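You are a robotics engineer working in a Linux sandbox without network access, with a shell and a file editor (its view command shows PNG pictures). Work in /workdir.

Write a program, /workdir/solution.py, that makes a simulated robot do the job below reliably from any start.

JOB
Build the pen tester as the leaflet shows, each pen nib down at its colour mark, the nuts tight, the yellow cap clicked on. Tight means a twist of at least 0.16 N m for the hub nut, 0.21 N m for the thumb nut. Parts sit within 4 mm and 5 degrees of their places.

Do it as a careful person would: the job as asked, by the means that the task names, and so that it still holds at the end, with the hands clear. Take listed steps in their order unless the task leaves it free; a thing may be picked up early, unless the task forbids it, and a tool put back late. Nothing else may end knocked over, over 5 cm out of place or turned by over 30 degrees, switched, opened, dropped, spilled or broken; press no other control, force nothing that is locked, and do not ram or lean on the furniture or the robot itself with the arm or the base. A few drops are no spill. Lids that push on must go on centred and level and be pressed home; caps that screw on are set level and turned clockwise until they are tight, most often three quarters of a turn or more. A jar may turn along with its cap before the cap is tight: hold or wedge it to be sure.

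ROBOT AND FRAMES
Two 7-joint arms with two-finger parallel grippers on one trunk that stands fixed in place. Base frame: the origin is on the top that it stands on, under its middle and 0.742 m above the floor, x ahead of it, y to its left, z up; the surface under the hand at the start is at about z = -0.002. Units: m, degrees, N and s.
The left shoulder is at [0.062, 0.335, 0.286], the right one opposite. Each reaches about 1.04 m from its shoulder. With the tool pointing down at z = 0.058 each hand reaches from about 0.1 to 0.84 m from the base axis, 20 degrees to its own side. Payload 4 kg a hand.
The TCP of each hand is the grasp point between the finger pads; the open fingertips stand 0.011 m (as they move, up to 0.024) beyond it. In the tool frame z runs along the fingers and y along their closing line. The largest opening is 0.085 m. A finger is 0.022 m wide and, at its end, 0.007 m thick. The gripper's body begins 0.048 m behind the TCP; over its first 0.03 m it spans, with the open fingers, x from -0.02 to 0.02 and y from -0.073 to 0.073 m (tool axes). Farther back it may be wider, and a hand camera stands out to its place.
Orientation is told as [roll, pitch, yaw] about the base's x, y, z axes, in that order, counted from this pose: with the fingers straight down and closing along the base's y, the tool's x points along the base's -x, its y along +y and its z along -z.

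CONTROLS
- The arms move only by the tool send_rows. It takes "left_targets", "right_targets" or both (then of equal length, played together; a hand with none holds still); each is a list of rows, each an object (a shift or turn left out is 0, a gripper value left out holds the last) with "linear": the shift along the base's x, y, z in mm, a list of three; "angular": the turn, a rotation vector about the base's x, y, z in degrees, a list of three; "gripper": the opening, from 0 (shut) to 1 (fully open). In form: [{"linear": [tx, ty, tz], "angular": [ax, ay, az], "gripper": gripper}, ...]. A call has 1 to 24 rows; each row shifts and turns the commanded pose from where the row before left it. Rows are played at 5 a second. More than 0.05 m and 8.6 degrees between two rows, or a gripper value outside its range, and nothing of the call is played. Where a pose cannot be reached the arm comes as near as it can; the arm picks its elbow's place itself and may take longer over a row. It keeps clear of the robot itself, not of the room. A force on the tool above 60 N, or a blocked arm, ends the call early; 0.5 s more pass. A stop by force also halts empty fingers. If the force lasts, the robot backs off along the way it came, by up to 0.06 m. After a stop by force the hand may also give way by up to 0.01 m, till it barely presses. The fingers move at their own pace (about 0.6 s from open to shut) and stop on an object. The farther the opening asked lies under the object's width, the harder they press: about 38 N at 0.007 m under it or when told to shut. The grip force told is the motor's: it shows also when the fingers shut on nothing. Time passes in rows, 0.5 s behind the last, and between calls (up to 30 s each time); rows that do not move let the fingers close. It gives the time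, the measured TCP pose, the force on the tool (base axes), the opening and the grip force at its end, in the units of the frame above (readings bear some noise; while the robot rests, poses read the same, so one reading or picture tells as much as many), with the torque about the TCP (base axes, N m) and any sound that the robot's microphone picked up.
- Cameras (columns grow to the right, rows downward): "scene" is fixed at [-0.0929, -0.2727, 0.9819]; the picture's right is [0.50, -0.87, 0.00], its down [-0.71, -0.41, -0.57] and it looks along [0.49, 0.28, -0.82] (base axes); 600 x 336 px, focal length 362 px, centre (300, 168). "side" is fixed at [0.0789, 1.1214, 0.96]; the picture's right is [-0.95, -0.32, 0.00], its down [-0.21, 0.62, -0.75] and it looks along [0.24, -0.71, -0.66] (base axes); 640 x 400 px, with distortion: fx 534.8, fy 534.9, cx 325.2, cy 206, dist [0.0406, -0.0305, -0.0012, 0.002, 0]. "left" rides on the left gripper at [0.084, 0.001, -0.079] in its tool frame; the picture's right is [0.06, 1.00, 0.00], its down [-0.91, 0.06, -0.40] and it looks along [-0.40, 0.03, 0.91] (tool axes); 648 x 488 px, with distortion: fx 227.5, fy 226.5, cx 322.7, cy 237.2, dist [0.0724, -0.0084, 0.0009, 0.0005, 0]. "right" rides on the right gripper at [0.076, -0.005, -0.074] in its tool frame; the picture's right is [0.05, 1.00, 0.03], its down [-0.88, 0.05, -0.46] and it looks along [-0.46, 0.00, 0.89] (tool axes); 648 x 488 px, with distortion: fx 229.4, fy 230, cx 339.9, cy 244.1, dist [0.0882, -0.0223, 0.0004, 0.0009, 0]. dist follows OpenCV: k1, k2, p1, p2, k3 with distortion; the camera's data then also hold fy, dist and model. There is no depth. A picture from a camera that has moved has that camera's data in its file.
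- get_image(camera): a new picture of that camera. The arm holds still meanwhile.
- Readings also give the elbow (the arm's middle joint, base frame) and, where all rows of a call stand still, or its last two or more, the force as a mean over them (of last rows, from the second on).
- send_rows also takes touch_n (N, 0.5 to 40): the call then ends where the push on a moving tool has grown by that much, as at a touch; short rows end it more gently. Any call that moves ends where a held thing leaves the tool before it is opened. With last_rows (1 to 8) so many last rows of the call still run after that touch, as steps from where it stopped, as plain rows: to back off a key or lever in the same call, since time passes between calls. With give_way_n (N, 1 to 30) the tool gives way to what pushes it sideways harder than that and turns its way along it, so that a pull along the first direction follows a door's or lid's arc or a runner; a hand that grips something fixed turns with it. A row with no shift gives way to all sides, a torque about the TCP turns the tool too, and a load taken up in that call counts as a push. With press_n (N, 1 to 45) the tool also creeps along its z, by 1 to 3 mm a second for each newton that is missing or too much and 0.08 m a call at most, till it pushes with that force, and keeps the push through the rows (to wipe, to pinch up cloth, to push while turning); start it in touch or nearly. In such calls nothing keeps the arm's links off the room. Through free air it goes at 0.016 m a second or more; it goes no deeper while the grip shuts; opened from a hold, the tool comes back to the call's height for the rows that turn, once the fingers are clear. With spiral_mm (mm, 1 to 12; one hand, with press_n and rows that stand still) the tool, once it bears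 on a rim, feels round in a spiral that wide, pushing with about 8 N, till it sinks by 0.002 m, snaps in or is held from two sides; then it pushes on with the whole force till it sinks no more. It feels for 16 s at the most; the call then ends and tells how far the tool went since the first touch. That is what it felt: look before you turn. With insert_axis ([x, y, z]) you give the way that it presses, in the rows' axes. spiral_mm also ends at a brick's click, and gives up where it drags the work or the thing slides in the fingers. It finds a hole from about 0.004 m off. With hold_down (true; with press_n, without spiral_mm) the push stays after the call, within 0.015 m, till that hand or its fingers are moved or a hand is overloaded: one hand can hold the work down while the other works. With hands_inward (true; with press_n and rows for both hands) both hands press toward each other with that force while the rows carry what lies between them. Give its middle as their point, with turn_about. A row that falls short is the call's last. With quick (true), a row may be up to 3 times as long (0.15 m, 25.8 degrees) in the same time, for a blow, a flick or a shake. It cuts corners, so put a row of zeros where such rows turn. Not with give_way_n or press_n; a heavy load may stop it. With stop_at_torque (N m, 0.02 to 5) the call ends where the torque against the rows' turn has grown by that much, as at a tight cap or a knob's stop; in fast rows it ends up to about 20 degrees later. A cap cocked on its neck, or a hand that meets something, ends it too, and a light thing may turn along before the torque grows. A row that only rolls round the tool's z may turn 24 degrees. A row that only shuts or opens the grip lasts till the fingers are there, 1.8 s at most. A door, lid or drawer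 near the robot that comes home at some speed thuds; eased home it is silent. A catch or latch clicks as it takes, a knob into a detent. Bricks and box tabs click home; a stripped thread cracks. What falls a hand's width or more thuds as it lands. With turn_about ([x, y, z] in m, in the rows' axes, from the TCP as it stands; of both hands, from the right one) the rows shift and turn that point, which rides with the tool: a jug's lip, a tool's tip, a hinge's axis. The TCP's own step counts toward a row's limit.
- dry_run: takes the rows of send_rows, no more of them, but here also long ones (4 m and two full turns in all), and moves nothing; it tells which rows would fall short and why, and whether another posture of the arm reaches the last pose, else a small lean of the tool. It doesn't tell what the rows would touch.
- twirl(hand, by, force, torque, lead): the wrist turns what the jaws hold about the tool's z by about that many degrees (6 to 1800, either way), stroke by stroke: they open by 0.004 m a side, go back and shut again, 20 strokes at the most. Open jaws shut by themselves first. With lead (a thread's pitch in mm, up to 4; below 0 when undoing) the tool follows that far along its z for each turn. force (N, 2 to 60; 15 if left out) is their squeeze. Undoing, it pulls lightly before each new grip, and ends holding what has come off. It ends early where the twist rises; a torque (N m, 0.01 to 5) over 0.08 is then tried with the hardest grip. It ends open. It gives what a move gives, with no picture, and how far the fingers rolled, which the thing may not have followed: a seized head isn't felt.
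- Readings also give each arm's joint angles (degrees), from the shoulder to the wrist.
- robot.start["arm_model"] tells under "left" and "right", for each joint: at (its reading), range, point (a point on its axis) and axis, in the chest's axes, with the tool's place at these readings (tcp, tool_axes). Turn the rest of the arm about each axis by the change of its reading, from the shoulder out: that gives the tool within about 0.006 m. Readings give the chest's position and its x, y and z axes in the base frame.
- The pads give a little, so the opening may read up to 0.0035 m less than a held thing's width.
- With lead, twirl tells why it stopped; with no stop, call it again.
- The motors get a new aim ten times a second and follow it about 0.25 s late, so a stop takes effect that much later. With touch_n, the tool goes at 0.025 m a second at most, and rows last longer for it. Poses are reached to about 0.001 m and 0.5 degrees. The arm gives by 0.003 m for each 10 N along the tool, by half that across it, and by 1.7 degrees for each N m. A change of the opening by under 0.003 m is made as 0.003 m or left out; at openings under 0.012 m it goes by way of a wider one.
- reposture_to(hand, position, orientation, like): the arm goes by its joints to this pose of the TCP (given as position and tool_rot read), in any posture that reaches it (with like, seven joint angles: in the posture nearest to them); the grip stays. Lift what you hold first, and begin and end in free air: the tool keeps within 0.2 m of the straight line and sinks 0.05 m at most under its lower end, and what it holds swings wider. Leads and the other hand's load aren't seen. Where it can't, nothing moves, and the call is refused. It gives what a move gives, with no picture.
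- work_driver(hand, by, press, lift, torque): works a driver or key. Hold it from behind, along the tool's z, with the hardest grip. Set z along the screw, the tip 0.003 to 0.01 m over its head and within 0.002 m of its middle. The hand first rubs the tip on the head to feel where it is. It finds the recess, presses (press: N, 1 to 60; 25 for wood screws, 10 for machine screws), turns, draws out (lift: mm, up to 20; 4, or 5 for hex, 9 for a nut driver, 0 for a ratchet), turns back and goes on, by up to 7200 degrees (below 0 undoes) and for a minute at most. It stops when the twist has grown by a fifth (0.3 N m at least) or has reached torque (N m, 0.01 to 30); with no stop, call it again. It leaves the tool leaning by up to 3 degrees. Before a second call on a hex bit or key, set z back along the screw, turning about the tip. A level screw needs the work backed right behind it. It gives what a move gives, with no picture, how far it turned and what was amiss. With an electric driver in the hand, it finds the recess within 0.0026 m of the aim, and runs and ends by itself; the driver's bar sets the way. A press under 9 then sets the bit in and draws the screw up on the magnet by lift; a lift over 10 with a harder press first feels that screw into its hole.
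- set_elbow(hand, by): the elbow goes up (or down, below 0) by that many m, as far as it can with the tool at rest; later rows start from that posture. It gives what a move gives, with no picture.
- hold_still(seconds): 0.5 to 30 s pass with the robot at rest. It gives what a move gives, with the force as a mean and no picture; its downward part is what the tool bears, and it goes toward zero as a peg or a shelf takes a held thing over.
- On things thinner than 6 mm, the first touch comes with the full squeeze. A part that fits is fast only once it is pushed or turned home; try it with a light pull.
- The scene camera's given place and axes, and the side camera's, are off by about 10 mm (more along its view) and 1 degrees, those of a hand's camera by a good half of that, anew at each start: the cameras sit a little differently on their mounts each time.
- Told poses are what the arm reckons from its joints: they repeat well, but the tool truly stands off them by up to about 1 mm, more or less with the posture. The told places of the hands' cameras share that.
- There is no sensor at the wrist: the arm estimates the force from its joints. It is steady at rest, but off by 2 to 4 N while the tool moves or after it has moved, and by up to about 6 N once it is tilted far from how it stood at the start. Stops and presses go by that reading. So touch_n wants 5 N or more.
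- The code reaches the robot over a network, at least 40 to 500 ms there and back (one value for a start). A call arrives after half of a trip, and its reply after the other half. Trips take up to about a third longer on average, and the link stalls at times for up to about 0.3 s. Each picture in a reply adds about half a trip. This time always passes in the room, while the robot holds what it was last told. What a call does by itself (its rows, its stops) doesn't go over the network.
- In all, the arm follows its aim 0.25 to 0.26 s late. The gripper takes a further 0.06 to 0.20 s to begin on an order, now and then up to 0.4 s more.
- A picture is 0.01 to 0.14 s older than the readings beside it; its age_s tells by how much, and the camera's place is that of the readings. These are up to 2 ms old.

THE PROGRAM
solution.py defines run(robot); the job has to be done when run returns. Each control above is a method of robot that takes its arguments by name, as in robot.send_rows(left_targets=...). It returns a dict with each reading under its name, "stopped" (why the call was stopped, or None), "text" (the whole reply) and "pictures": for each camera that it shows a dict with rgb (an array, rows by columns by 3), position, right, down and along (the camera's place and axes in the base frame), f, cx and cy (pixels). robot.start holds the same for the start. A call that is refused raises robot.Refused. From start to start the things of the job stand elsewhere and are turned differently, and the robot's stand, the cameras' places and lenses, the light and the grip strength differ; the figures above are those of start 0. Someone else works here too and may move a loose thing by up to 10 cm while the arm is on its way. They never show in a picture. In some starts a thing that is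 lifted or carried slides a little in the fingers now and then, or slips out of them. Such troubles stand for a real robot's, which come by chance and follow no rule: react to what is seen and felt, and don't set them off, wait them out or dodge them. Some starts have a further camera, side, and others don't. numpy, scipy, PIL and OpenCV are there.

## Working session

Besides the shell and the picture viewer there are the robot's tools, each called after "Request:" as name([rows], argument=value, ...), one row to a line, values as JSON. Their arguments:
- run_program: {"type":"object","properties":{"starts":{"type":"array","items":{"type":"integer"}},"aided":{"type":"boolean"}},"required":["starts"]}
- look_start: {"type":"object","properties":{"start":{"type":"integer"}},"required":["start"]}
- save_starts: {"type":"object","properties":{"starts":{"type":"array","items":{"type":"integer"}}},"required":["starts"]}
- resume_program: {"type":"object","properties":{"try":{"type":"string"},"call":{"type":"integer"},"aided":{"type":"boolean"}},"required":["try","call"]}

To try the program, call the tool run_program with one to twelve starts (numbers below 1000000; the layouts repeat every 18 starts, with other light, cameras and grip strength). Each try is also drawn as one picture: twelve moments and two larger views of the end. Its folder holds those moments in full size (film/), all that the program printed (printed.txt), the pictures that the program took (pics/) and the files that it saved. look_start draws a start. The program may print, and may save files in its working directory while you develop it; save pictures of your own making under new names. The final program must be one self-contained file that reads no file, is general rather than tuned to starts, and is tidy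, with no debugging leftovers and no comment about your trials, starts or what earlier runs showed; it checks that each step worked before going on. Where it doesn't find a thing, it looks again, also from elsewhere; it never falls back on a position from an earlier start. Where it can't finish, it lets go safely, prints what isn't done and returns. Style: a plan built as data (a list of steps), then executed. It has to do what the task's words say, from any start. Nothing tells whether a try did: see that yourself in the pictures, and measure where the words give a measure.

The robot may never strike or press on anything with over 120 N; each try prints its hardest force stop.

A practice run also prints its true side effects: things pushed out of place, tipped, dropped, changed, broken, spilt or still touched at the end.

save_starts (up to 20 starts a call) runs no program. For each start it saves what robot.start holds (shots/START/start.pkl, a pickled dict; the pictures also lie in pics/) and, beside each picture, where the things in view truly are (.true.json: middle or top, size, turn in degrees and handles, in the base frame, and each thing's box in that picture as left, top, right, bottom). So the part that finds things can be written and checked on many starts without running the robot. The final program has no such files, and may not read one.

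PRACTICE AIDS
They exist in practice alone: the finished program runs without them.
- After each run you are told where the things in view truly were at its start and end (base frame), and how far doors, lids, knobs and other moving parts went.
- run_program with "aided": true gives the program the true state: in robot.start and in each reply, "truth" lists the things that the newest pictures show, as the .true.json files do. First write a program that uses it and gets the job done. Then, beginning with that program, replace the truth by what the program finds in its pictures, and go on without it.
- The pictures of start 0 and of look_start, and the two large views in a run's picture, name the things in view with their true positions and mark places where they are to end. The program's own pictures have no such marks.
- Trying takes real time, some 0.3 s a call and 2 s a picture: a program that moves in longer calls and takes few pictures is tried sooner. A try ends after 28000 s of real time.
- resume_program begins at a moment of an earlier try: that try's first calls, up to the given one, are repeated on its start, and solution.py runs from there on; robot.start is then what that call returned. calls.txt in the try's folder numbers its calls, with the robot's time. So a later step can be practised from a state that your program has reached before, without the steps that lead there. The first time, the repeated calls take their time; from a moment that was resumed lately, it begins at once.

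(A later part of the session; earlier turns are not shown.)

View /workdir/view/scenes0.png

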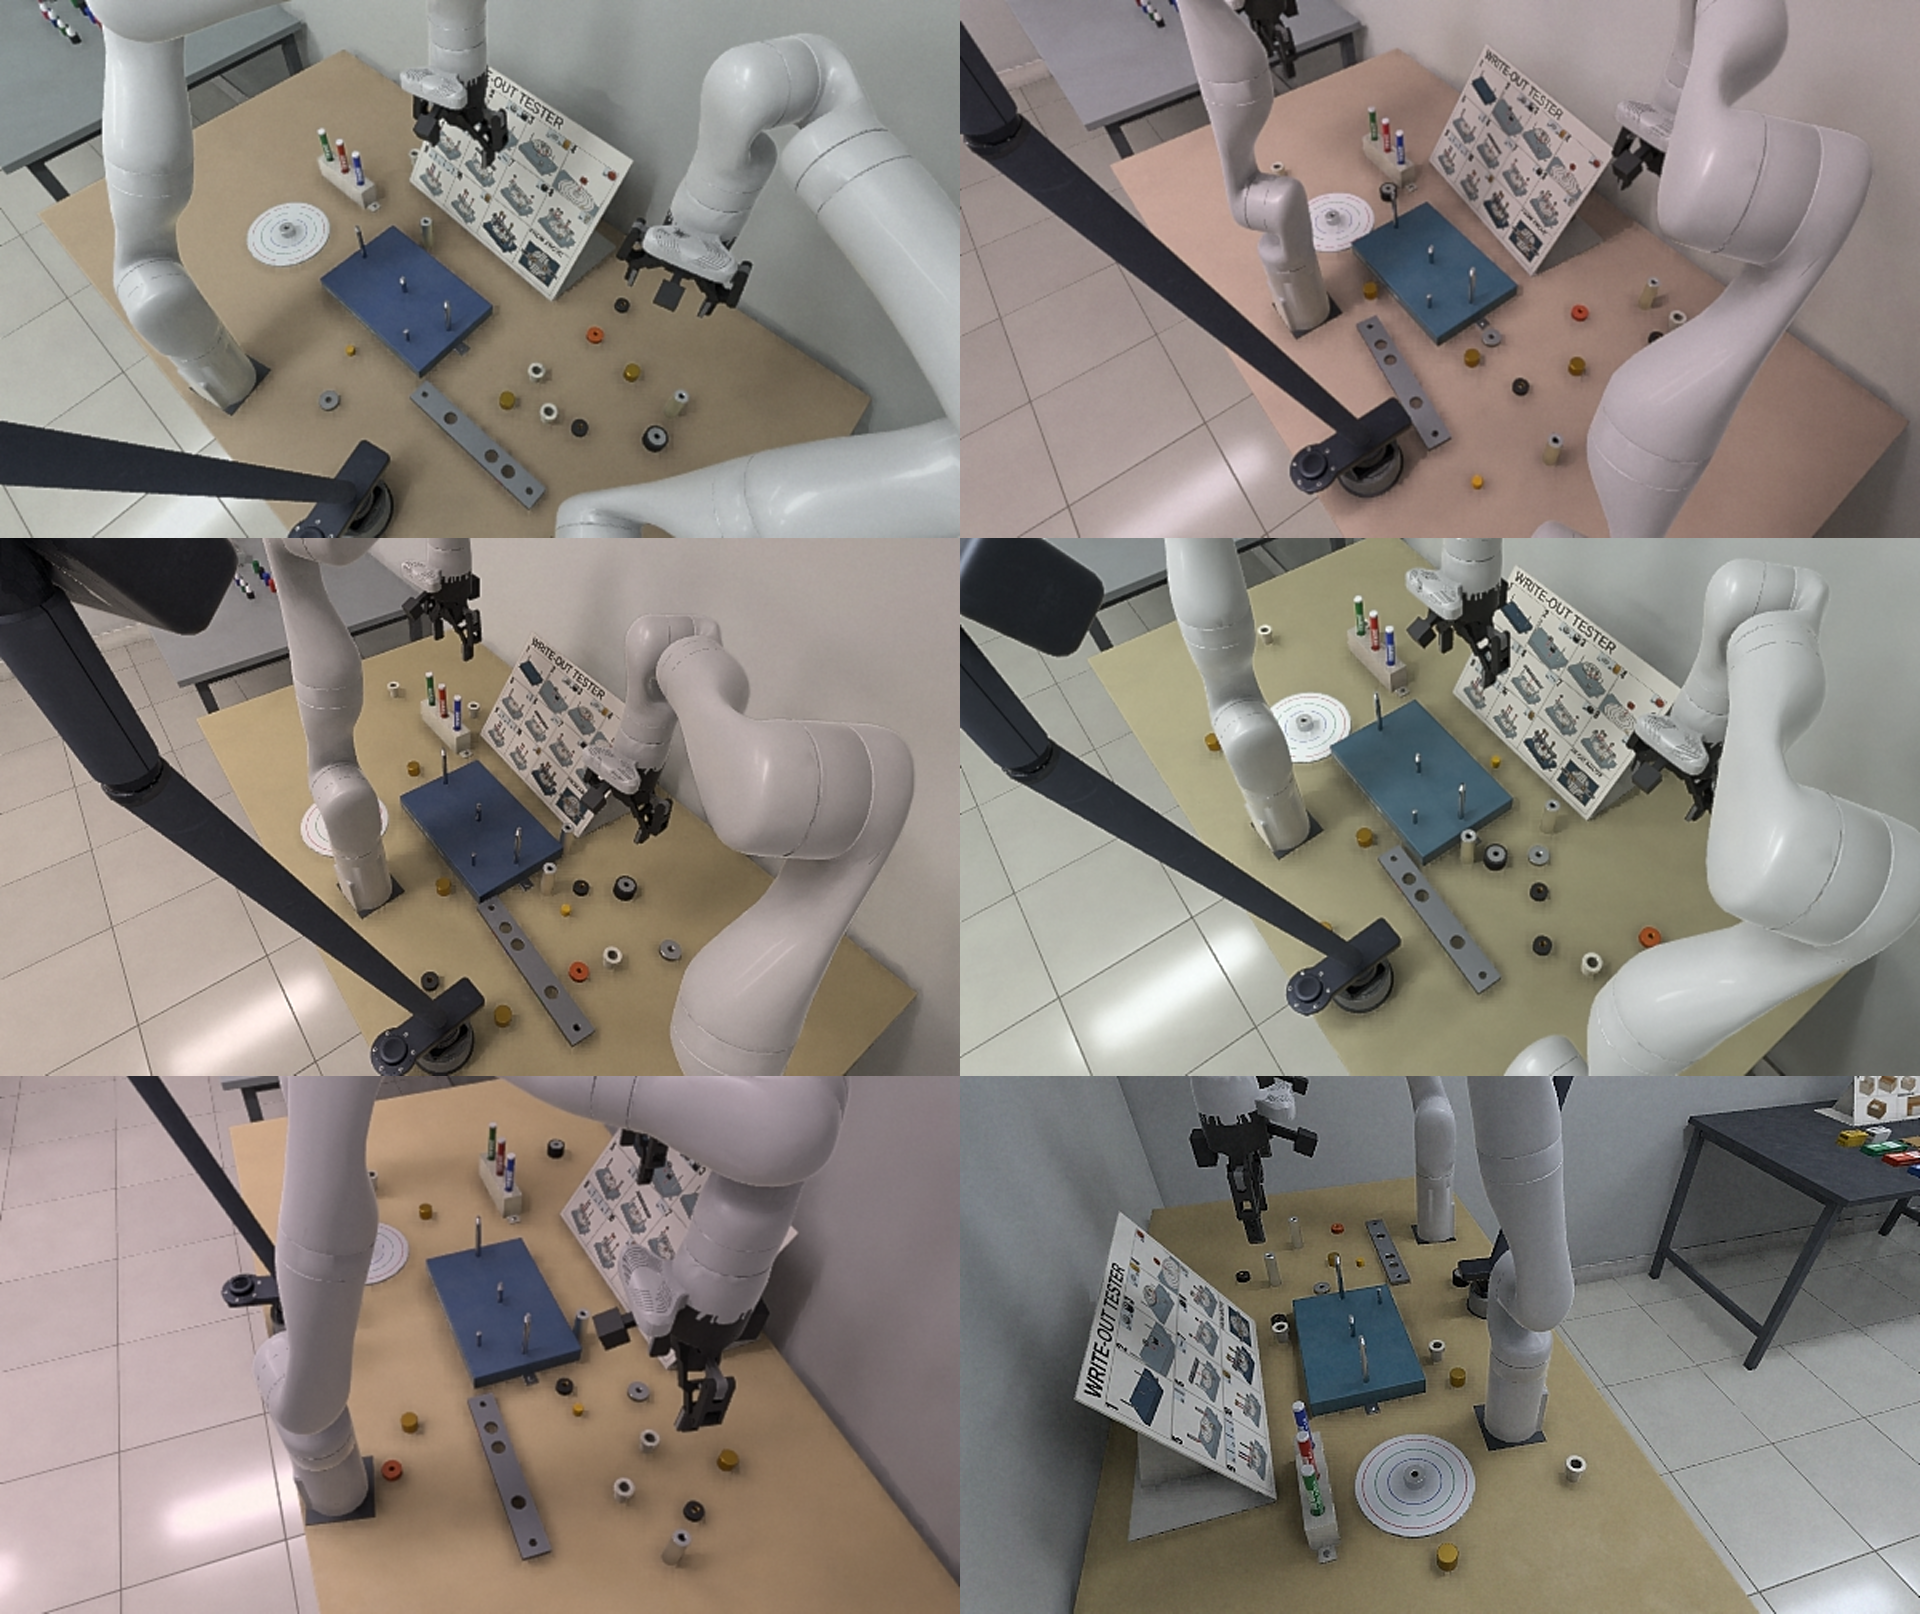

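View /workdir/view/scenes1.png

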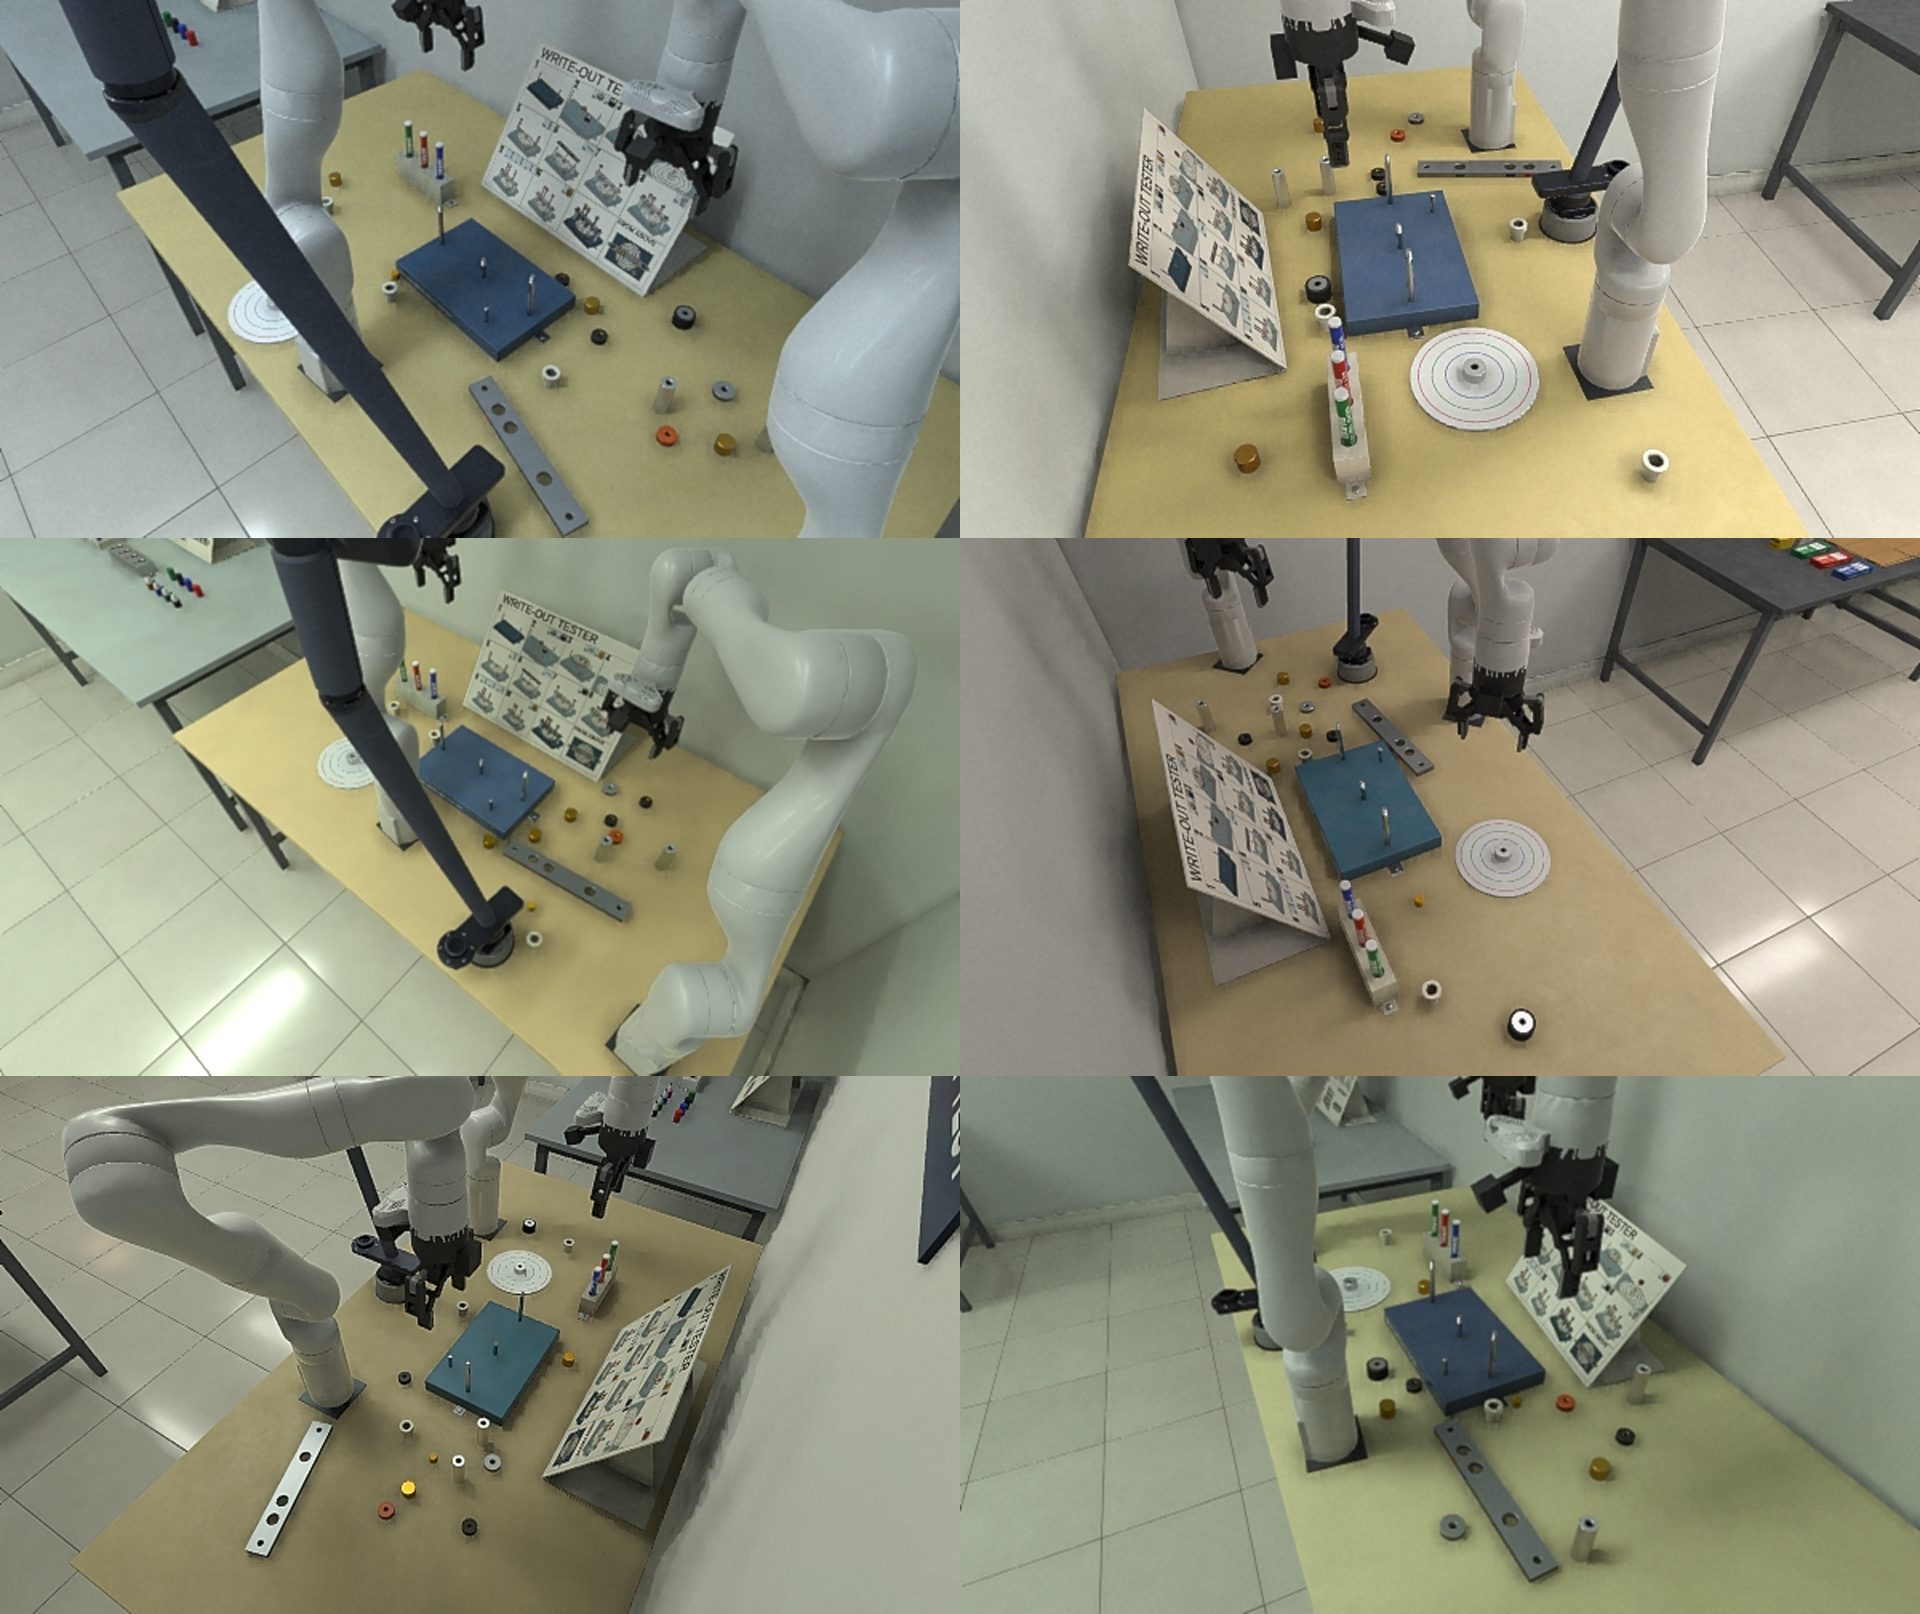

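View /workdir/view/scenes2.png

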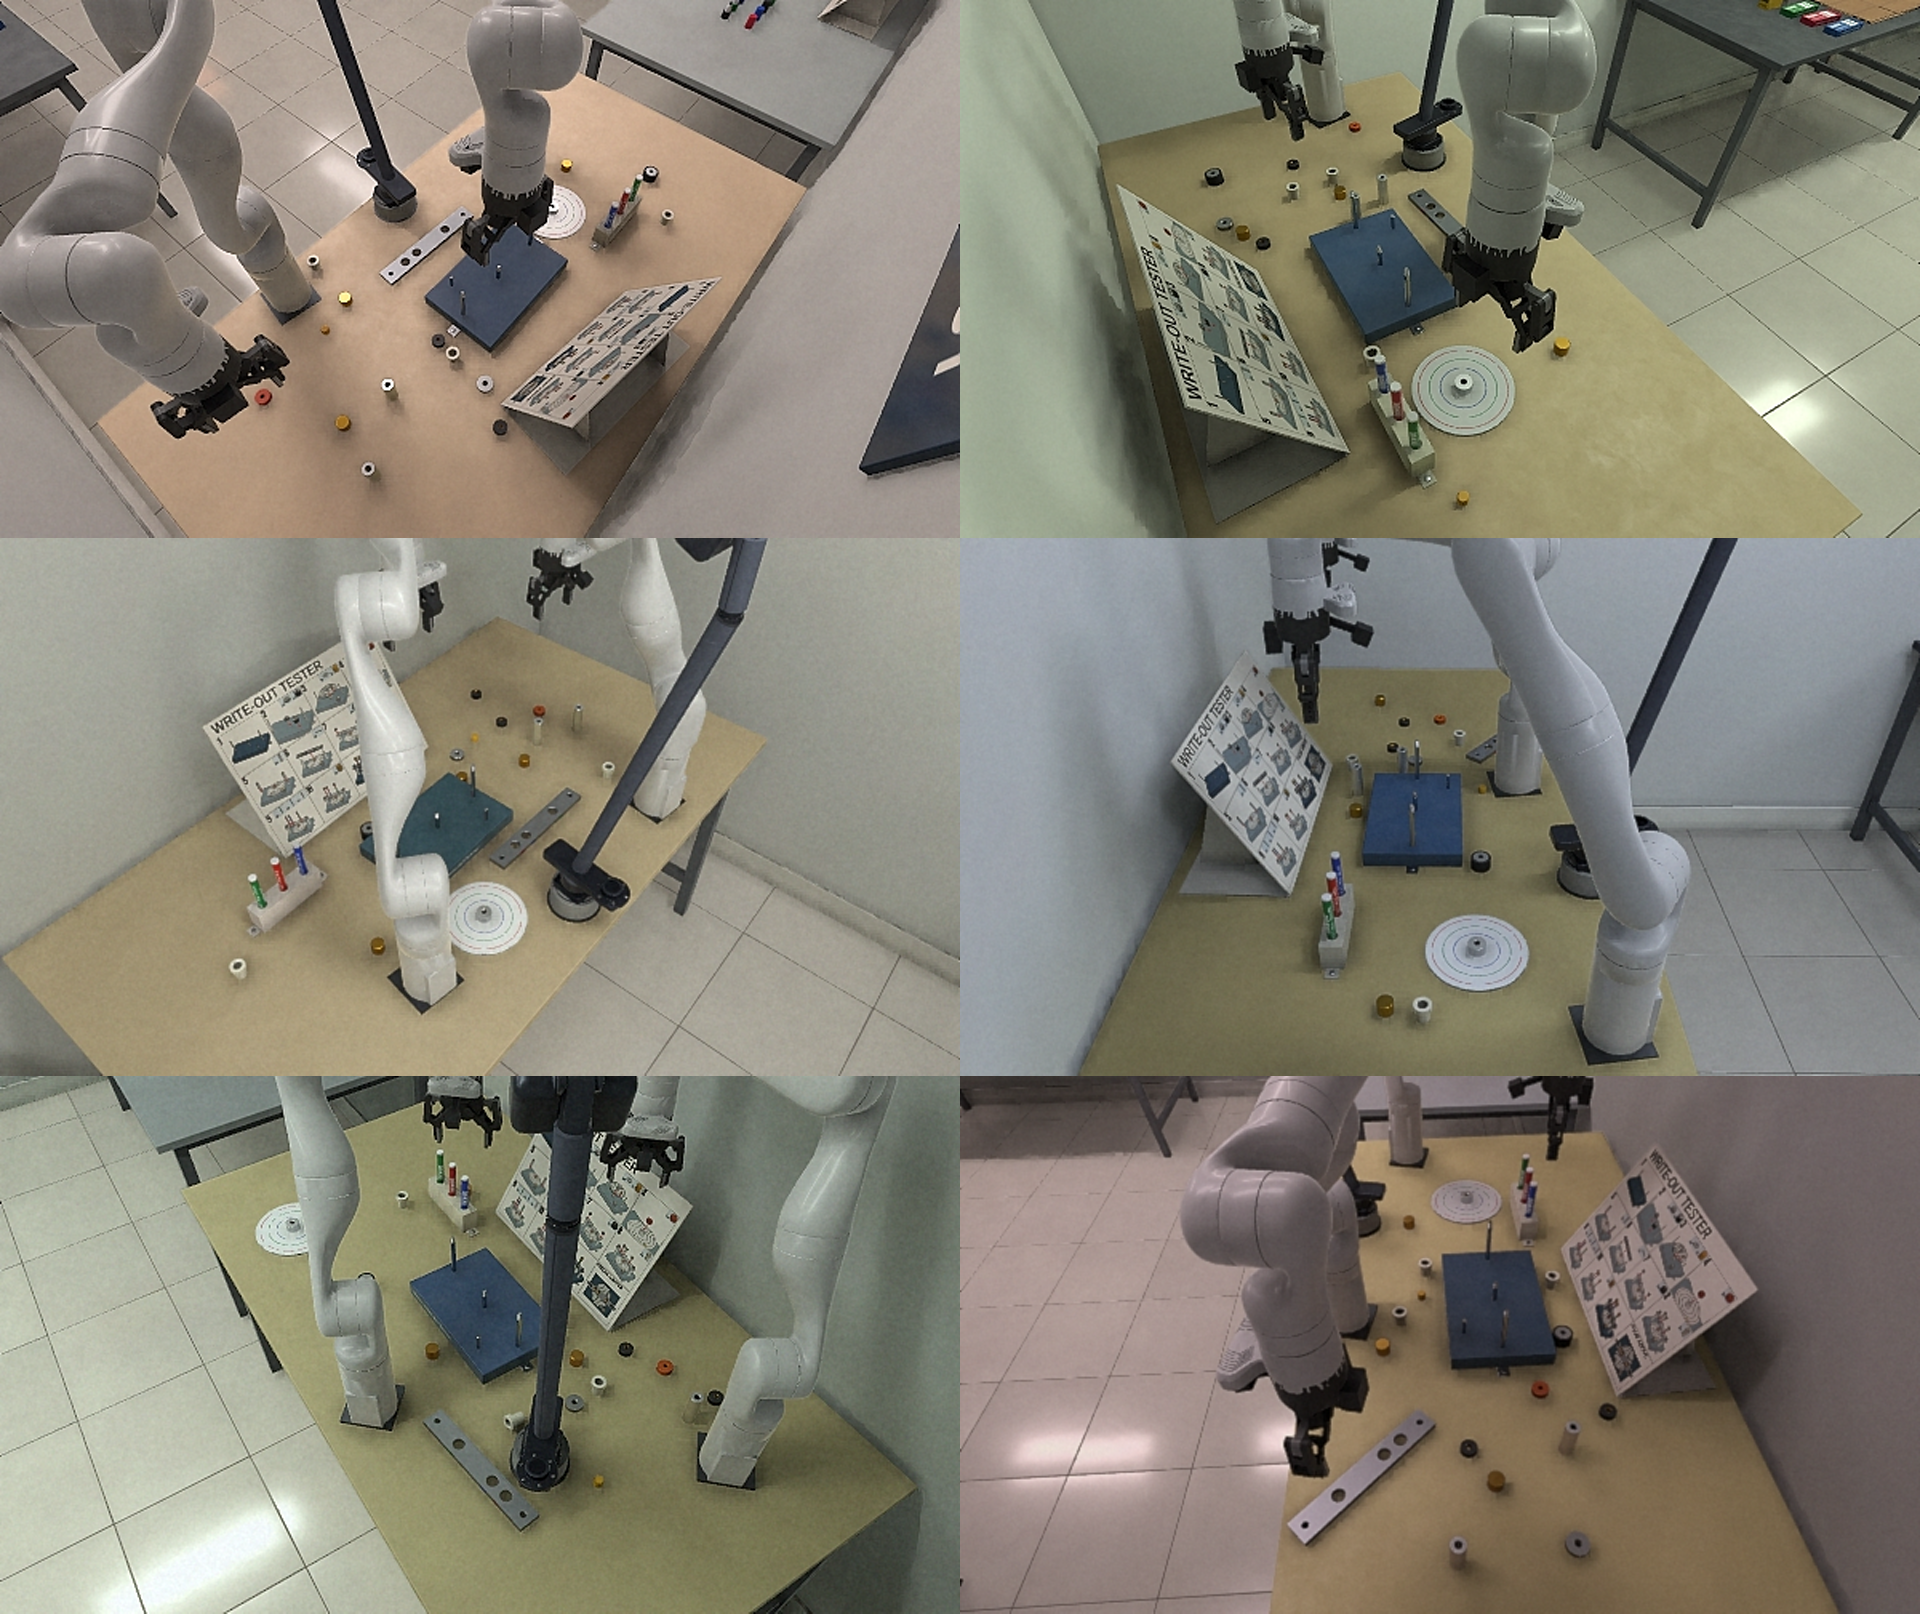

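```bash
cd /workdir; cat > tr.py <<'E'
import json,glob,numpy as np
def truth(i):
    seen={}
    for f in sorted(glob.glob(f'shots/{i}/pics/*.true.json')):
        d=json.load(open(f))
        for t in d['things']:
            seen[(t['name'],tuple(t['centre']))]=t
    return [t for k,t in sorted(seen.items())]
if __name__=='__main__':
  import pickle
  for i in range(18):
    T=truth(i); s=pickle.load(open(f'shots/{i}/start.pkl','rb'))
    sc=[t['size'][0] for t in T if t['name']=='pen bridge']
    print('==',i,sc,T[0]['foot_top_z'][0],list(s['pictures']),s['left_position'],s['left_tool_rot'],s['right_position'],s['right_tool_rot'])
    print('   ',s['left_joint angles'],s['right_joint angles'])
    print('   ','; '.join(f"{t['name'].split()[-1]} {t['centre'][0]:.2f},{t['centre'][1]:.2f}"+(f" T{t['tilt']}" if t['tilt']>2 else '')+(f" Y{t['yaw']}" if 'bridge' in t['name'] else '') for t in T))
E
python3 tr.py
cat > tri0.py <<'E'
import json,numpy as np,cv2
def ray(c,u,v):
    K=np.array([[c['f'],0,c['cx']],[0,c.get('fy',c['f']),c['cy']],[0,0,1]])
    x,y=cv2.undistortPoints(np.array([[[u,v]]],float),K,np.array(c.get('dist',[0]*5),float))[0,0]
    d=x*np.array(c['right'])+y*np.array(c['down'])+np.array(c['along']); return np.array(c['position']),d/np.linalg.norm(d)
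def tri(rs):
    A=sum(np.eye(3)-np.outer(d,d) for p,d in rs); b=sum((np.eye(3)-np.outer(d,d))@p for p,d in rs); return np.linalg.solve(A,b)
if __name__=='__main__':
  C={n:json.load(open(f'start0/pics/000_{n}.json')) for n in('scene','side','left','right')}
  print(tri([ray(C['scene'],395,101),ray(C['side'],274,68)]))
  print(tri([ray(C['scene'],345,187),ray(C['left'],229,202),ray(C['right'],435,243)]))
  print(tri([ray(C['scene'],257,116),ray(C['side'],212,250)]))
E
python3 tri0.py
```

```text
== 0 [0.274] -0.002 ['scene', 'right', 'left', 'side'] [0.4533, 0.076, 0.3597] [0.1, 0.1, 0.0] [0.3636, -0.2815, 0.3607] [0.0, 0.0, 0.0]
    [21.8, 22.7, -17.7, 69.4, 6.8, 89.0, 141.7] [114.5, -30.6, 68.6, 98.8, 28.3, 92.9, 132.7]
    wheel 0.34,-0.37; bush 0.28,-0.19; bush 0.34,-0.14; bush 0.69,0.35; bridge 0.18,-0.11 Y77.0; weight 0.27,-0.12; weight 0.43,-0.29; weight 0.54,0.22; pillar 0.40,-0.38; pillar 0.51,0.19; cap 0.22,0.18; pen 0.54,0.38; pen 0.55,0.43; pen 0.56,0.49; plate 0.38,0.46; bearing 0.12,0.15
== 1 [0.281] -0.003 ['scene', 'right', 'left', 'side'] [0.2298, 0.6355, 0.3199] [0.1, 0.0, -0.3] [0.4557, -0.0618, 0.3701] [0.0, -0.1, -0.1]
    [-39.4, 5.8, 24.4, 98.5, -2.4, 76.2, -115.6] [27.1, 23.5, -11.6, 65.7, 4.6, 91.2, 142.3]
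    wheel 0.36,0.50; bush 0.19,0.71; bush 0.47,-0.24; bush 0.60,-0.12; bridge 0.12,0.10 Y-96.0; weight 0.18,0.29; weight 0.25,0.05; weight 0.39,-0.07; pillar 0.24,-0.17; pillar 0.59,-0.05; cap 0.12,-0.13; pen 0.42,0.64; pen 0.42,0.58; pen 0.42,0.53; plate 0.22,0.51; bearing 0.31,0.07
== 2 [0.308] -0.002 ['scene', 'right', 'left', 'side'] [0.3914, 0.469, 0.369] [0.0, -0.1, 0.0] [0.3763, 0.016, 0.281] [0.0, -0.1, 0.0]
    [8.9, 6.3, 36.6, 89.4, -3.8, 85.4, -152.2] [45.6, 23.2, -2.7, 82.0, 1.2, 74.8, 131.5]
    wheel 0.46,0.00; bush 0.32,-0.08; bush 0.45,0.84; bush 0.57,0.63; bridge 0.21,0.00 Y-98.0; weight 0.10,-0.04; weight 0.18,0.24; weight 0.32,0.55; pillar 0.34,0.10; pillar 0.44,0.15; cap 0.34,0.04; pen 0.47,0.56; pen 0.47,0.62; pen 0.47,0.68; plate 0.11,0.52; bearing 0.43,-0.14
== 3 [0.308] -0.004 ['scene', 'right', 'left', 'side'] [0.3442, 0.1516, 0.3904] [0.0, 0.0, 0.0] [0.4299, -0.1635, 0.3371] [0.0, -0.1, 0.0]
    [10.0, 3.9, -23.7, 87.6, 1.6, 88.9, 146.3] [-6.6, 17.5, -42.1, 84.9, 11.7, 82.1, 144.2]
    wheel 0.32,0.03; bush 0.31,-0.23; bush 0.31,0.80; bush 0.50,0.67; bridge 0.17,0.01 Y-94.0; weight -0.00,0.10; weight 0.06,0.60; weight 0.16,0.21; pillar 0.29,0.06; pillar 0.45,0.01; cap 0.48,0.19; pen 0.46,0.51; pen 0.46,0.57; pen 0.46,0.63; plate 0.23,0.52; bearing 0.39,-0.02
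== 4 [0.279] -0.003 ['scene', 'right', 'left', 'side'] [0.5429, -0.0268, 0.3331] [0.0, 0.0, 0.0] [0.455, -0.4503, 0.3765] [0.0, -0.1, 0.0]
    [36.5, 43.6, 0.4, 36.9, -0.3, 99.5, 143.8] [24.0, 18.3, 59.0, 79.6, -15.6, 90.7, -146.4]
    wheel 0.55,0.45; bush 0.14,0.38; bush 0.48,-0.40; bush 0.54,-0.32; bridge 0.32,-0.33 Y-81.0; weight 0.18,-0.23; weight 0.24,0.27; weight 0.66,-0.36; pillar 0.48,-0.09; pillar 0.53,-0.50; cap 0.45,-0.24; pen 0.39,0.37; pen 0.41,0.32; pen 0.41,0.27; plate 0.11,0.17; bearing 0.56,-0.22
== 5 [0.296] 0.0 ['scene', 'right', 'left', 'side'] [0.4159, 0.1963, 0.3575] [0.0, 0.1, 0.0] [0.4223, -0.1816, 0.3228] [0.0, 0.0, -0.2]
    [-12.6, 13.1, -42.0, 85.9, 8.7, 84.5, 150.4] [-8.9, 15.5, -40.5, 89.5, 10.2, 78.7, 147.2]
    wheel 0.04,-0.10; bush -0.00,0.46; bush 0.15,0.15; bush 0.45,0.03; bridge 0.20,-0.26 Y-85.0; weight 0.13,0.22; weight 0.22,0.55; weight 0.33,-0.23; pillar 0.41,-0.33; pillar 0.47,-0.18; cap 0.27,-0.22; pen 0.39,0.47; pen 0.39,0.41; pen 0.40,0.36; plate 0.24,0.42; bearing 0.36,-0.13
== 6 [0.274] -0.004 ['scene', 'right', 'left', 'side'] [0.4398, 0.4397, 0.3775] [-0.1, 0.0, 0.0] [0.376, -0.0091, 0.3698] [0.0, 0.0, 0.0]
    [12.3, 11.9, 37.0, 82.0, -7.2, 88.4, -155.8] [45.6, 18.9, 0.5, 72.0, -0.2, 89.1, 134.9]
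    wheel 0.54,-0.03; bush 0.22,0.39; bush 0.28,0.06; bush 0.29,0.67; bridge 0.16,0.01 Y-108.0; weight 0.36,-0.21; weight 0.37,0.74; weight 0.45,0.10; pillar 0.36,-0.10; pillar 0.41,-0.25; cap 0.27,0.42; pen 0.50,0.53; pen 0.50,0.59; pen 0.51,0.64; plate 0.07,0.52; bearing 0.45,-0.16
== 7 [0.298] -0.001 ['scene', 'right', 'left', 'side'] [0.4113, 0.2051, 0.359] [0.0, 0.0, 0.0] [0.3516, -0.1349, 0.39] [0.0, -0.1, -0.1]
    [-8.2, 10.6, -33.8, 87.0, 5.9, 84.2, 154.3] [12.9, 6.0, -23.6, 85.4, 2.5, 89.0, 143.6]
    wheel 0.47,0.09; bush 0.08,0.51; bush 0.10,0.02; bush 0.46,0.16; bridge 0.10,-0.20 Y-12.0; weight 0.43,-0.45; weight 0.46,-0.10; weight 0.58,0.38; pillar 0.43,-0.20; pillar 0.52,-0.18; cap 0.40,-0.30; pen 0.45,0.30; pen 0.45,0.35; pen 0.45,0.41; plate 0.26,0.31; bearing 0.21,-0.45
== 8 [0.292] -0.005 ['scene', 'right', 'left', 'side'] [0.3702, 0.5407, 0.3771] [0.0, 0.0, 0.0] [0.3764, 0.0036, 0.3] [0.0, 0.0, 0.0]
    [-12.0, 8.4, 26.8, 85.2, -3.7, 87.3, -141.2] [45.2, 21.3, -1.7, 81.3, 0.6, 77.4, 133.1]
    wheel 0.17,0.77; bush 0.06,-0.07; bush 0.29,0.65; bush 0.29,0.49; bridge 0.22,-0.02 Y-79.0; weight 0.17,0.16; weight 0.25,0.10; weight 0.36,0.08; pillar 0.32,-0.04; pillar 0.40,-0.15; cap 0.12,-0.01; pen 0.36,0.69; pen 0.36,0.63; pen 0.37,0.58; plate 0.10,0.58; bearing 0.49,0.06
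== 9 [0.3] -0.003 ['scene', 'right', 'left', 'side'] [0.4858, 0.4856, 0.3025] [0.1, 0.0, -0.1] [0.3755, -0.0155, 0.398] [0.0, 0.0, 0.0]
    [13.7, 25.5, 52.6, 83.5, -20.2, 80.9, -140.6] [44.3, 18.3, -0.7, 67.6, 0.3, 94.1, 135.1]
    wheel 0.80,0.64; bush 0.22,-0.12; bush 0.37,0.04; bush 0.80,0.49; bridge 0.22,0.19 Y-126.0; weight 0.11,-0.17; weight 0.28,-0.01; weight 0.41,-0.02; pillar 0.29,-0.06; pillar 0.34,-0.24; cap 0.63,0.41; pen 0.72,0.32; pen 0.77,0.36; pen 0.81,0.40; plate 0.48,0.53; bearing 0.19,-0.05
== 10 [0.268] -0.003 ['scene', 'right', 'left', 'side'] [0.4545, 0.0688, 0.3795] [0.0, 0.0, 0.0] [0.3387, -0.311, 0.3874] [0.0, 0.0, 0.0]
    [24.1, 23.1, -15.6, 64.9, 6.1, 92.7, 141.8] [105.2, -31.6, 59.6, 97.6, 27.2, 98.6, 134.7]
    wheel 0.18,0.38; bush 0.19,0.00; bush 0.26,-0.34; bush 0.32,0.35; bridge 0.13,-0.54 Y105.0; weight 0.33,-0.44; weight 0.47,-0.01; weight 0.61,0.27; pillar 0.40,-0.37; pillar 0.40,-0.28; cap 0.34,-0.36; pen 0.45,0.17; pen 0.45,0.23; pen 0.45,0.28; plate 0.24,0.21; bearing 0.44,-0.32
== 11 [0.305] -0.005 ['scene', 'right', 'left', 'side'] [0.457, -0.0515, 0.376] [0.0, 0.0, 0.0] [0.3371, -0.4933, 0.3913] [0.0, 0.0, 0.0]
    [42.7, 35.0, -2.5, 45.0, 1.5, 100.0, 135.5] [-21.8, 0.8, 9.1, 90.3, -0.1, 89.0, -149.1]
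    wheel 0.17,-0.18; bush 0.12,-0.04; bush 0.31,0.33; bush 0.35,-0.36; bridge 0.28,-0.51 Y-81.0; weight 0.17,-0.29; weight 0.34,0.07; weight 0.47,-0.53; pillar 0.37,-0.64; pillar 0.62,-0.40; cap 0.40,-0.34; pen 0.42,0.23; pen 0.42,0.17; pen 0.43,0.11; plate 0.18,0.13; bearing 0.21,-0.55
== 12 [0.27] -0.002 ['scene', 'right', 'left', 'side'] [0.4562, -0.0591, 0.4031] [0.0, -0.1, 0.1] [0.4036, -0.4633, 0.3572] [0.0, 0.0, 0.1]
    [45.2, 37.1, 2.5, 36.1, -1.5, 106.8, 136.3] [30.8, 11.5, 64.6, 90.4, -10.4, 84.7, -145.5]
    wheel 0.35,0.57; bush 0.03,-0.25; bush 0.41,-0.14; bush 0.47,0.48; bridge 0.15,-0.01 Y96.0; weight 0.16,-0.24; weight 0.19,0.42; weight 0.39,-0.39; pillar 0.40,-0.29; pillar 0.50,-0.40; cap 0.19,-0.32; pen 0.39,0.43; pen 0.40,0.38; pen 0.41,0.33; plate 0.27,0.29; bearing 0.50,-0.13
== 13 [0.272] -0.006 ['scene', 'right', 'left', 'side'] [0.4382, 0.6117, 0.2921] [0.0, 0.0, -0.1] [0.3727, 0.0486, 0.2685] [0.1, 0.1, -0.1]
    [-27.1, 23.2, 14.9, 80.4, -5.9, 77.2, -137.8] [53.1, 26.5, 4.5, 79.1, -2.2, 74.5, 131.5]
    wheel 0.42,-0.26; bush 0.22,-0.07; bush 0.32,-0.08; bush 0.47,0.39; bridge 0.13,0.23 Y81.0; weight 0.21,0.59; weight 0.24,-0.01; weight 0.47,-0.04; pillar 0.18,0.07; pillar 0.26,0.08; cap 0.52,0.66; pen 0.51,0.47; pen 0.52,0.52; pen 0.53,0.57; plate 0.39,0.53; bearing 0.48,-0.10
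== 14 [0.271] -0.003 ['scene', 'right', 'left', 'side'] [0.4594, 0.0166, 0.4016] [0.0, -0.1, 0.0] [0.4412, -0.3692, 0.3069] [0.0, 0.0, 0.0]
    [32.0, 28.7, -12.4, 51.8, 6.1, 99.9, 138.1] [50.6, 24.2, 81.9, 95.9, -24.2, 81.3, -145.6]
    wheel 0.41,0.20; bush 0.19,-0.32; bush 0.30,0.58; bush 0.42,0.13; bridge 0.18,-0.08 Y-84.0; weight 0.17,0.36; weight 0.35,-0.20; weight 0.40,-0.06; pillar 0.35,-0.39; pillar 0.38,-0.28; cap 0.49,-0.17; pen 0.38,0.48; pen 0.38,0.42; pen 0.39,0.37; plate 0.09,0.16; bearing 0.47,-0.10
== 15 [0.266] -0.004 ['scene', 'right', 'left', 'side'] [0.4597, -0.0104, 0.3813] [0.0, -0.1, 0.0] [0.4426, -0.4812, 0.3417] [-0.1, -0.2, 0.0]
    [40.0, 30.5, -0.6, 51.8, 0.3, 97.6, 139.5] [17.1, 17.4, 53.6, 85.7, -14.1, 83.8, -143.3]
    wheel 0.19,-0.06; bush 0.15,-0.52; bush 0.33,0.27; bush 0.41,-0.43; bridge 0.04,-0.53 Y-136.0; weight 0.33,-0.75; weight 0.39,0.25; weight 0.41,-0.26; pillar 0.30,-0.39; pillar 0.40,-0.34; cap 0.14,-0.31; pen 0.45,0.03; pen 0.45,0.09; pen 0.46,0.14; plate 0.23,0.15; bearing 0.27,-0.45
== 16 [0.281] -0.007 ['scene', 'right', 'left', 'side'] [0.4898, 0.2354, 0.3141] [0.0, 0.0, 0.0] [0.4493, -0.1012, 0.3016] [0.0, 0.0, -0.2]
    [-17.1, 24.0, -44.6, 82.0, 16.8, 80.8, 152.2] [9.9, 23.1, -30.7, 81.9, 11.8, 78.2, 138.8]
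    wheel 0.36,0.43; bush 0.07,0.06 T80; bush 0.18,-0.09; bush 0.63,0.42; bridge -0.03,0.11 Y50.0; weight 0.20,0.25; weight 0.24,-0.04; weight 0.70,0.28; pillar 0.14,-0.27; pillar 0.33,0.00; cap -0.02,-0.11; pen 0.59,0.26; pen 0.64,0.30; pen 0.67,0.33; plate 0.50,0.65; bearing 0.14,-0.05
== 17 [0.304] -0.009 ['scene', 'right', 'left', 'side'] [0.4508, -0.091, 0.3109] [0.0, 0.0, 0.0] [0.2079, -0.7811, 0.3055] [0.2, 0.1, -0.2]
    [48.4, 38.1, 3.4, 51.3, -2.1, 90.7, 134.2] [-45.7, 26.4, 42.3, 78.3, -17.5, 82.1, -92.8]
    wheel 0.52,-0.32; bush 0.17,-0.32; bush 0.20,-0.16; bush 0.50,-0.16; bridge 0.19,-0.68 Y-124.0; weight 0.13,0.01; weight 0.16,-0.41; weight 0.42,-0.67; pillar 0.37,-0.81; pillar 0.54,-0.58; cap 0.21,-0.24; pen 0.40,0.14; pen 0.42,0.08; pen 0.43,0.03; plate 0.26,0.14; bearing 0.56,-0.75
[ 0.65925078 -0.14243717  0.26729909]
[ 0.49723392 -0.09455758  0.00685984]
[ 0.63958544  0.32555478 -0.00840028]
```

```bash
cd /workdir; mkdir -p exp; cat > exp/base.py <<'E'
import numpy as np, cv2, pickle, time
from scipy.spatial.transform import Rotation as Rot
R0=np.diag([-1.,1.,-1.])
def rot_of(rpy): return Rot.from_euler('xyz',rpy,degrees=True).as_matrix()@R0
def rpy_of(R): return Rot.from_matrix(R@R0.T).as_euler('xyz',degrees=True)
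class Bot:
    def __init__(s,robot):
        s.r=robot; s.last=robot.start
    def pos(s,h): return np.array(s.last[h+'_position'])
    def rot(s,h): return rot_of(s.last[h+'_tool_rot'])
    def call(s,name,**k):
        r=getattr(s.r,name)(**k)
        if 'left_position' in r: s.last=r
        return r
    def move(s,h,p=None,R=None,grip=None,step=0.04,astep=8,**k):
        p0=s.pos(h);Ra=s.rot(h)
        p=p0 if p is None else np.array(p,float); R=Ra if R is None else R
        d=p-p0; rv=Rot.from_matrix(R@Ra.T).as_rotvec(degrees=True)
        n=max(1,int(np.ceil(np.linalg.norm(d)/step)),int(np.ceil(np.linalg.norm(rv)/astep)))
        row={'linear':list(map(float,d*1000/n)),'angular':list(map(float,rv/n))}
        if grip is not None: row['gripper']=grip
        rows=[row]*n
        while rows:
            r=s.call('send_rows',**{h+'_targets':rows[:24]},**k); rows=rows[24:]
            if r['stopped']: print('STOP',r['stopped']); break
        print(h,'->',np.round(p,4),'err',np.round((s.pos(h)-p)*1000,1),s.last[h+'_tool_rot'],s.last[h+'_joint angles'],'t',s.last['t'],'F',s.last[h+'_wrist_force'])
        return r
    def pic(s,c):
        r=s.call('get_image',camera=c); return r['pictures'][c]
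E
cat exp/base.py - > solution.py <<'E'
def run(robot):
    b=Bot(robot)
    br=np.array([0.497,-0.095,0.005]); bl=np.array([0.635,0.32,0.005]); tr=np.array([0.659,-0.142,0.267])
    u=bl-br; v=tr-br
    n=np.cross(u,v); n/=np.linalg.norm(n)
    if n[2]<0: n=-n
    yaw=np.degrees(np.arctan2(-n[1],-n[0]))
    print(n,yaw)
    R=rot_of([0,-40,yaw])
    cam=np.array([0.084,0.001,-0.079])
    t=time.time()
    r=b.move('left',[0.42,0.1,0.36],R)
    print(time.time()-t, r['text'], list(r), list(r['pictures']))
    t=time.time()
    r=robot.get_image(camera='left'); print(time.time()-t, r['text'], list(r))
    print(robot.dry_run(left_targets=[{'linear':[0,500,0]}]))
    c=br+0.5*u+0.5*v+n*0.26
    b.move('left',c-R@cam,R); b.pic('left')
    for fv,fus in ((0.75,(0.85,0.6,0.38,0.15)),(0.48,(0.15,0.38,0.6,0.85)),(0.22,(0.85,0.6,0.38,0.15))):
        for fu in fus:
            c=br+fu*u+fv*v+n*0.14
            b.move('left',c-R@cam,R); b.pic('left')
    b.move('left',[0.42,0.1,0.36],R)
E
```

```text
(no output)
```

Request:
run_program(starts=[0], aided=true)

```text
start 0: the program ran to its end; ended at 24 s after 30 calls; force stops 0; side effects: none; picture: runs/002_start0/film.png
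truly, at the start (base frame, m): drive wheel middle [0.336, -0.368, 0.011], turned -31.0 degrees; thrust bearing middle [0.119, 0.151, 0.004], turned -176.0 degrees; test plate middle [0.376, 0.463, 0.01], turned -101.0 degrees; pillar middle [0.505, 0.193, 0.034], turned -71.0 degrees; pillar middle [0.4, -0.375, 0.034], turned -108.0 degrees; pen bridge middle [0.183, -0.106, 0.004], turned 77.0 degrees; guide bush middle [0.341, -0.142, 0.014], turned -175.0 degrees; test pen middle [0.552, 0.435, 0.069], turned -104.0 degrees; pen weight middle [0.432, -0.29, 0.01], turned 49.0 degrees; guide bush middle [0.283, -0.193, 0.014], turned 103.0 degrees; test pen middle [0.539, 0.384, 0.069], turned -104.0 degrees; pen weight middle [0.272, -0.12, 0.01], turned 172.0 degrees; guide bush middle [0.691, 0.347, 0.014], turned 107.0 degrees; test pen middle [0.561, 0.487, 0.069], turned -104.0 degrees; pen weight middle [0.538, 0.219, 0.01], turned -175.0 degrees; shaft cap middle [0.216, 0.178, 0.006], turned -28.0 degrees
truly, at the end (base frame, m): drive wheel middle [0.336, -0.368, 0.011], turned -31.0 degrees; thrust bearing middle [0.119, 0.151, 0.004], turned -176.0 degrees; test plate middle [0.376, 0.463, 0.01], turned -101.0 degrees; pillar middle [0.505, 0.193, 0.034], turned -71.0 degrees; pillar middle [0.4, -0.375, 0.034], turned -108.0 degrees; pen bridge middle [0.183, -0.106, 0.004], turned 77.0 degrees; guide bush middle [0.341, -0.142, 0.014], turned -175.0 degrees; test pen middle [0.552, 0.435, 0.069], turned -104.0 degrees; pen weight middle [0.432, -0.29, 0.01], turned 49.0 degrees; guide bush middle [0.283, -0.193, 0.014], turned 103.0 degrees; test pen middle [0.539, 0.384, 0.069], turned -104.0 degrees; pen weight middle [0.272, -0.12, 0.01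], turned 172.0 degrees; guide bush middle [0.691, 0.347, 0.014], turned 107.0 degrees; test pen middle [0.561, 0.487, 0.069], turned -104.0 degrees; pen weight middle [0.538, 0.219, 0.01], turned -175.0 degrees; shaft cap middle [0.216, 0.178, 0.006], turned -28.0 degrees
: 0, 'foot_top_z': [-0.002, 0.031]}, {'name': 'test pen', 'centre': [0.561, 0.487, 0.069], 'size': [0.015, 0.015, 0.132], 'yaw': -104.0, 'tilt': 1, 'foot_top_z': [0.003, 0.135]}, {'name': 'pen weight', 'centre': [0.538, 0.219, 0.01], 'size': [0.027, 0.027, 0.023], 'yaw': -175.0, 'tilt': 0, 'foot_top_z': [-0.002, 0.021]}, {'name': 'shaft cap', 'centre': [0.216, 0.178, 0.006], 'size': [0.017, 0.017, 0.015], 'yaw': -28.0, 'tilt': 0, 'foot_top_z': [-0.002, 0.013]}], 'pictures': {}}
left -> [0.5484 0.1207 0.2701] err [ 0.8  0.4 -0.8] [-0.2, -39.8, -18.3] [14.2, 12.3, -13.6, 115.3, 31.7, 15.2, 144.0] t 3.5 F [0.4, -1.0, -0.3]
left -> [0.733  0.2224 0.2707] err [-0.2 -0.1  0.8] [-0.1, -39.9, -18.4] [-20.9, 36.6, -43.8, 86.5, 38.5, 28.6, 162.5] t 5.5 F [1.2, -0.3, 0.5]
left -> [0.6985 0.1186 0.2707] err [-0.2 -0.2 -0.7] [0.2, -39.9, -18.3] [-3.2, 32.4, -34.1, 89.5, 43.9, 27.6, 144.8] t 7.0 F [0.4, 0.5, 0.1]
left -> [0.6681 0.0273 0.2707] err [-0.1  0.4  0.1] [0.4, -39.9, -18.2] [12.4, 32.2, -28.0, 87.5, 48.7, 31.6, 131.3] t 8.4 F [1.5, -0.8, -1.0]
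left -> [ 0.6364 -0.0681  0.2707] err [ 0.4 -0.3  0.2] [0.0, -40.3, -18.4] [26.2, 35.1, -24.7, 81.8, 52.3, 37.5, 121.3] t 9.8 F [0.8, 1.8, -0.8]
left -> [ 0.5927 -0.0554  0.2   ] err [-0.6  1.2  0.4] [-0.1, -39.9, -18.4] [33.1, 34.1, -14.8, 96.3, 64.4, 26.1, 102.0] t 11.3 F [1.4, 0.0, -1.2]
left -> [0.6244 0.04   0.2   ] err [ 0.7 -0.8 -0.9] [0.1, -40.0, -18.8] [20.8, 31.0, -14.8, 102.6, 65.7, 16.9, 108.7] t 12.8 F [-0.4, 0.6, -1.7]
left -> [0.6548 0.1313 0.2   ] err [-0.1  0.2 -0.2] [0.1, -40.0, -18.6] [3.0, 30.8, -22.0, 104.6, 62.4, 12.2, 122.7] t 14.3 F [2.1, -0.5, -1.5]
left -> [0.6893 0.2351 0.2   ] err [-0.6 -0.8  1.1] [-0.2, -40.0, -18.3] [-21.7, 36.1, -39.1, 101.6, 57.1, 14.7, 143.0] t 15.7 F [0.8, 0.2, -0.1]
left -> [0.6471 0.2473 0.1319] err [ 0.3 -0.2  0.2] [-0.1, -40.1, -18.3] [1.3, 33.7, -1.8, 114.5, 52.5, -11.7, 140.6] t 17.2 F [1.9, -0.3, -0.5]
left -> [0.6126 0.1435 0.1319] err [-0.3  0.5  0. ] [0.1, -39.9, -18.3] [29.0, 32.7, 14.2, 117.7, 34.1, -11.9, 142.6] t 18.6 F [2.0, 0.0, -1.6]
left -> [0.5823 0.0522 0.1319] err [-0.1 -0.4 -0.7] [0.1, -40.0, -18.3] [49.9, 35.0, 24.1, 115.4, 23.3, -7.7, 139.5] t 20.0 F [1.3, -0.2, -0.3]
left -> [ 0.5505 -0.0432  0.1319] err [-0.6  0.   0. ] [0.2, -40.0, -18.3] [66.4, 38.9, 30.3, 108.6, 17.2, 0.5, 133.2] t 21.4 F [1.8, 0.2, -0.2]
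left -> [0.42 0.1  0.36] err [ 1.   0.8 -0.7] [-0.5, -40.3, -18.5] [94.0, -12.7, 41.2, 118.9, 44.0, 42.6, 121.9] t 23.8 F [1.5, -0.2, 0.3]
```

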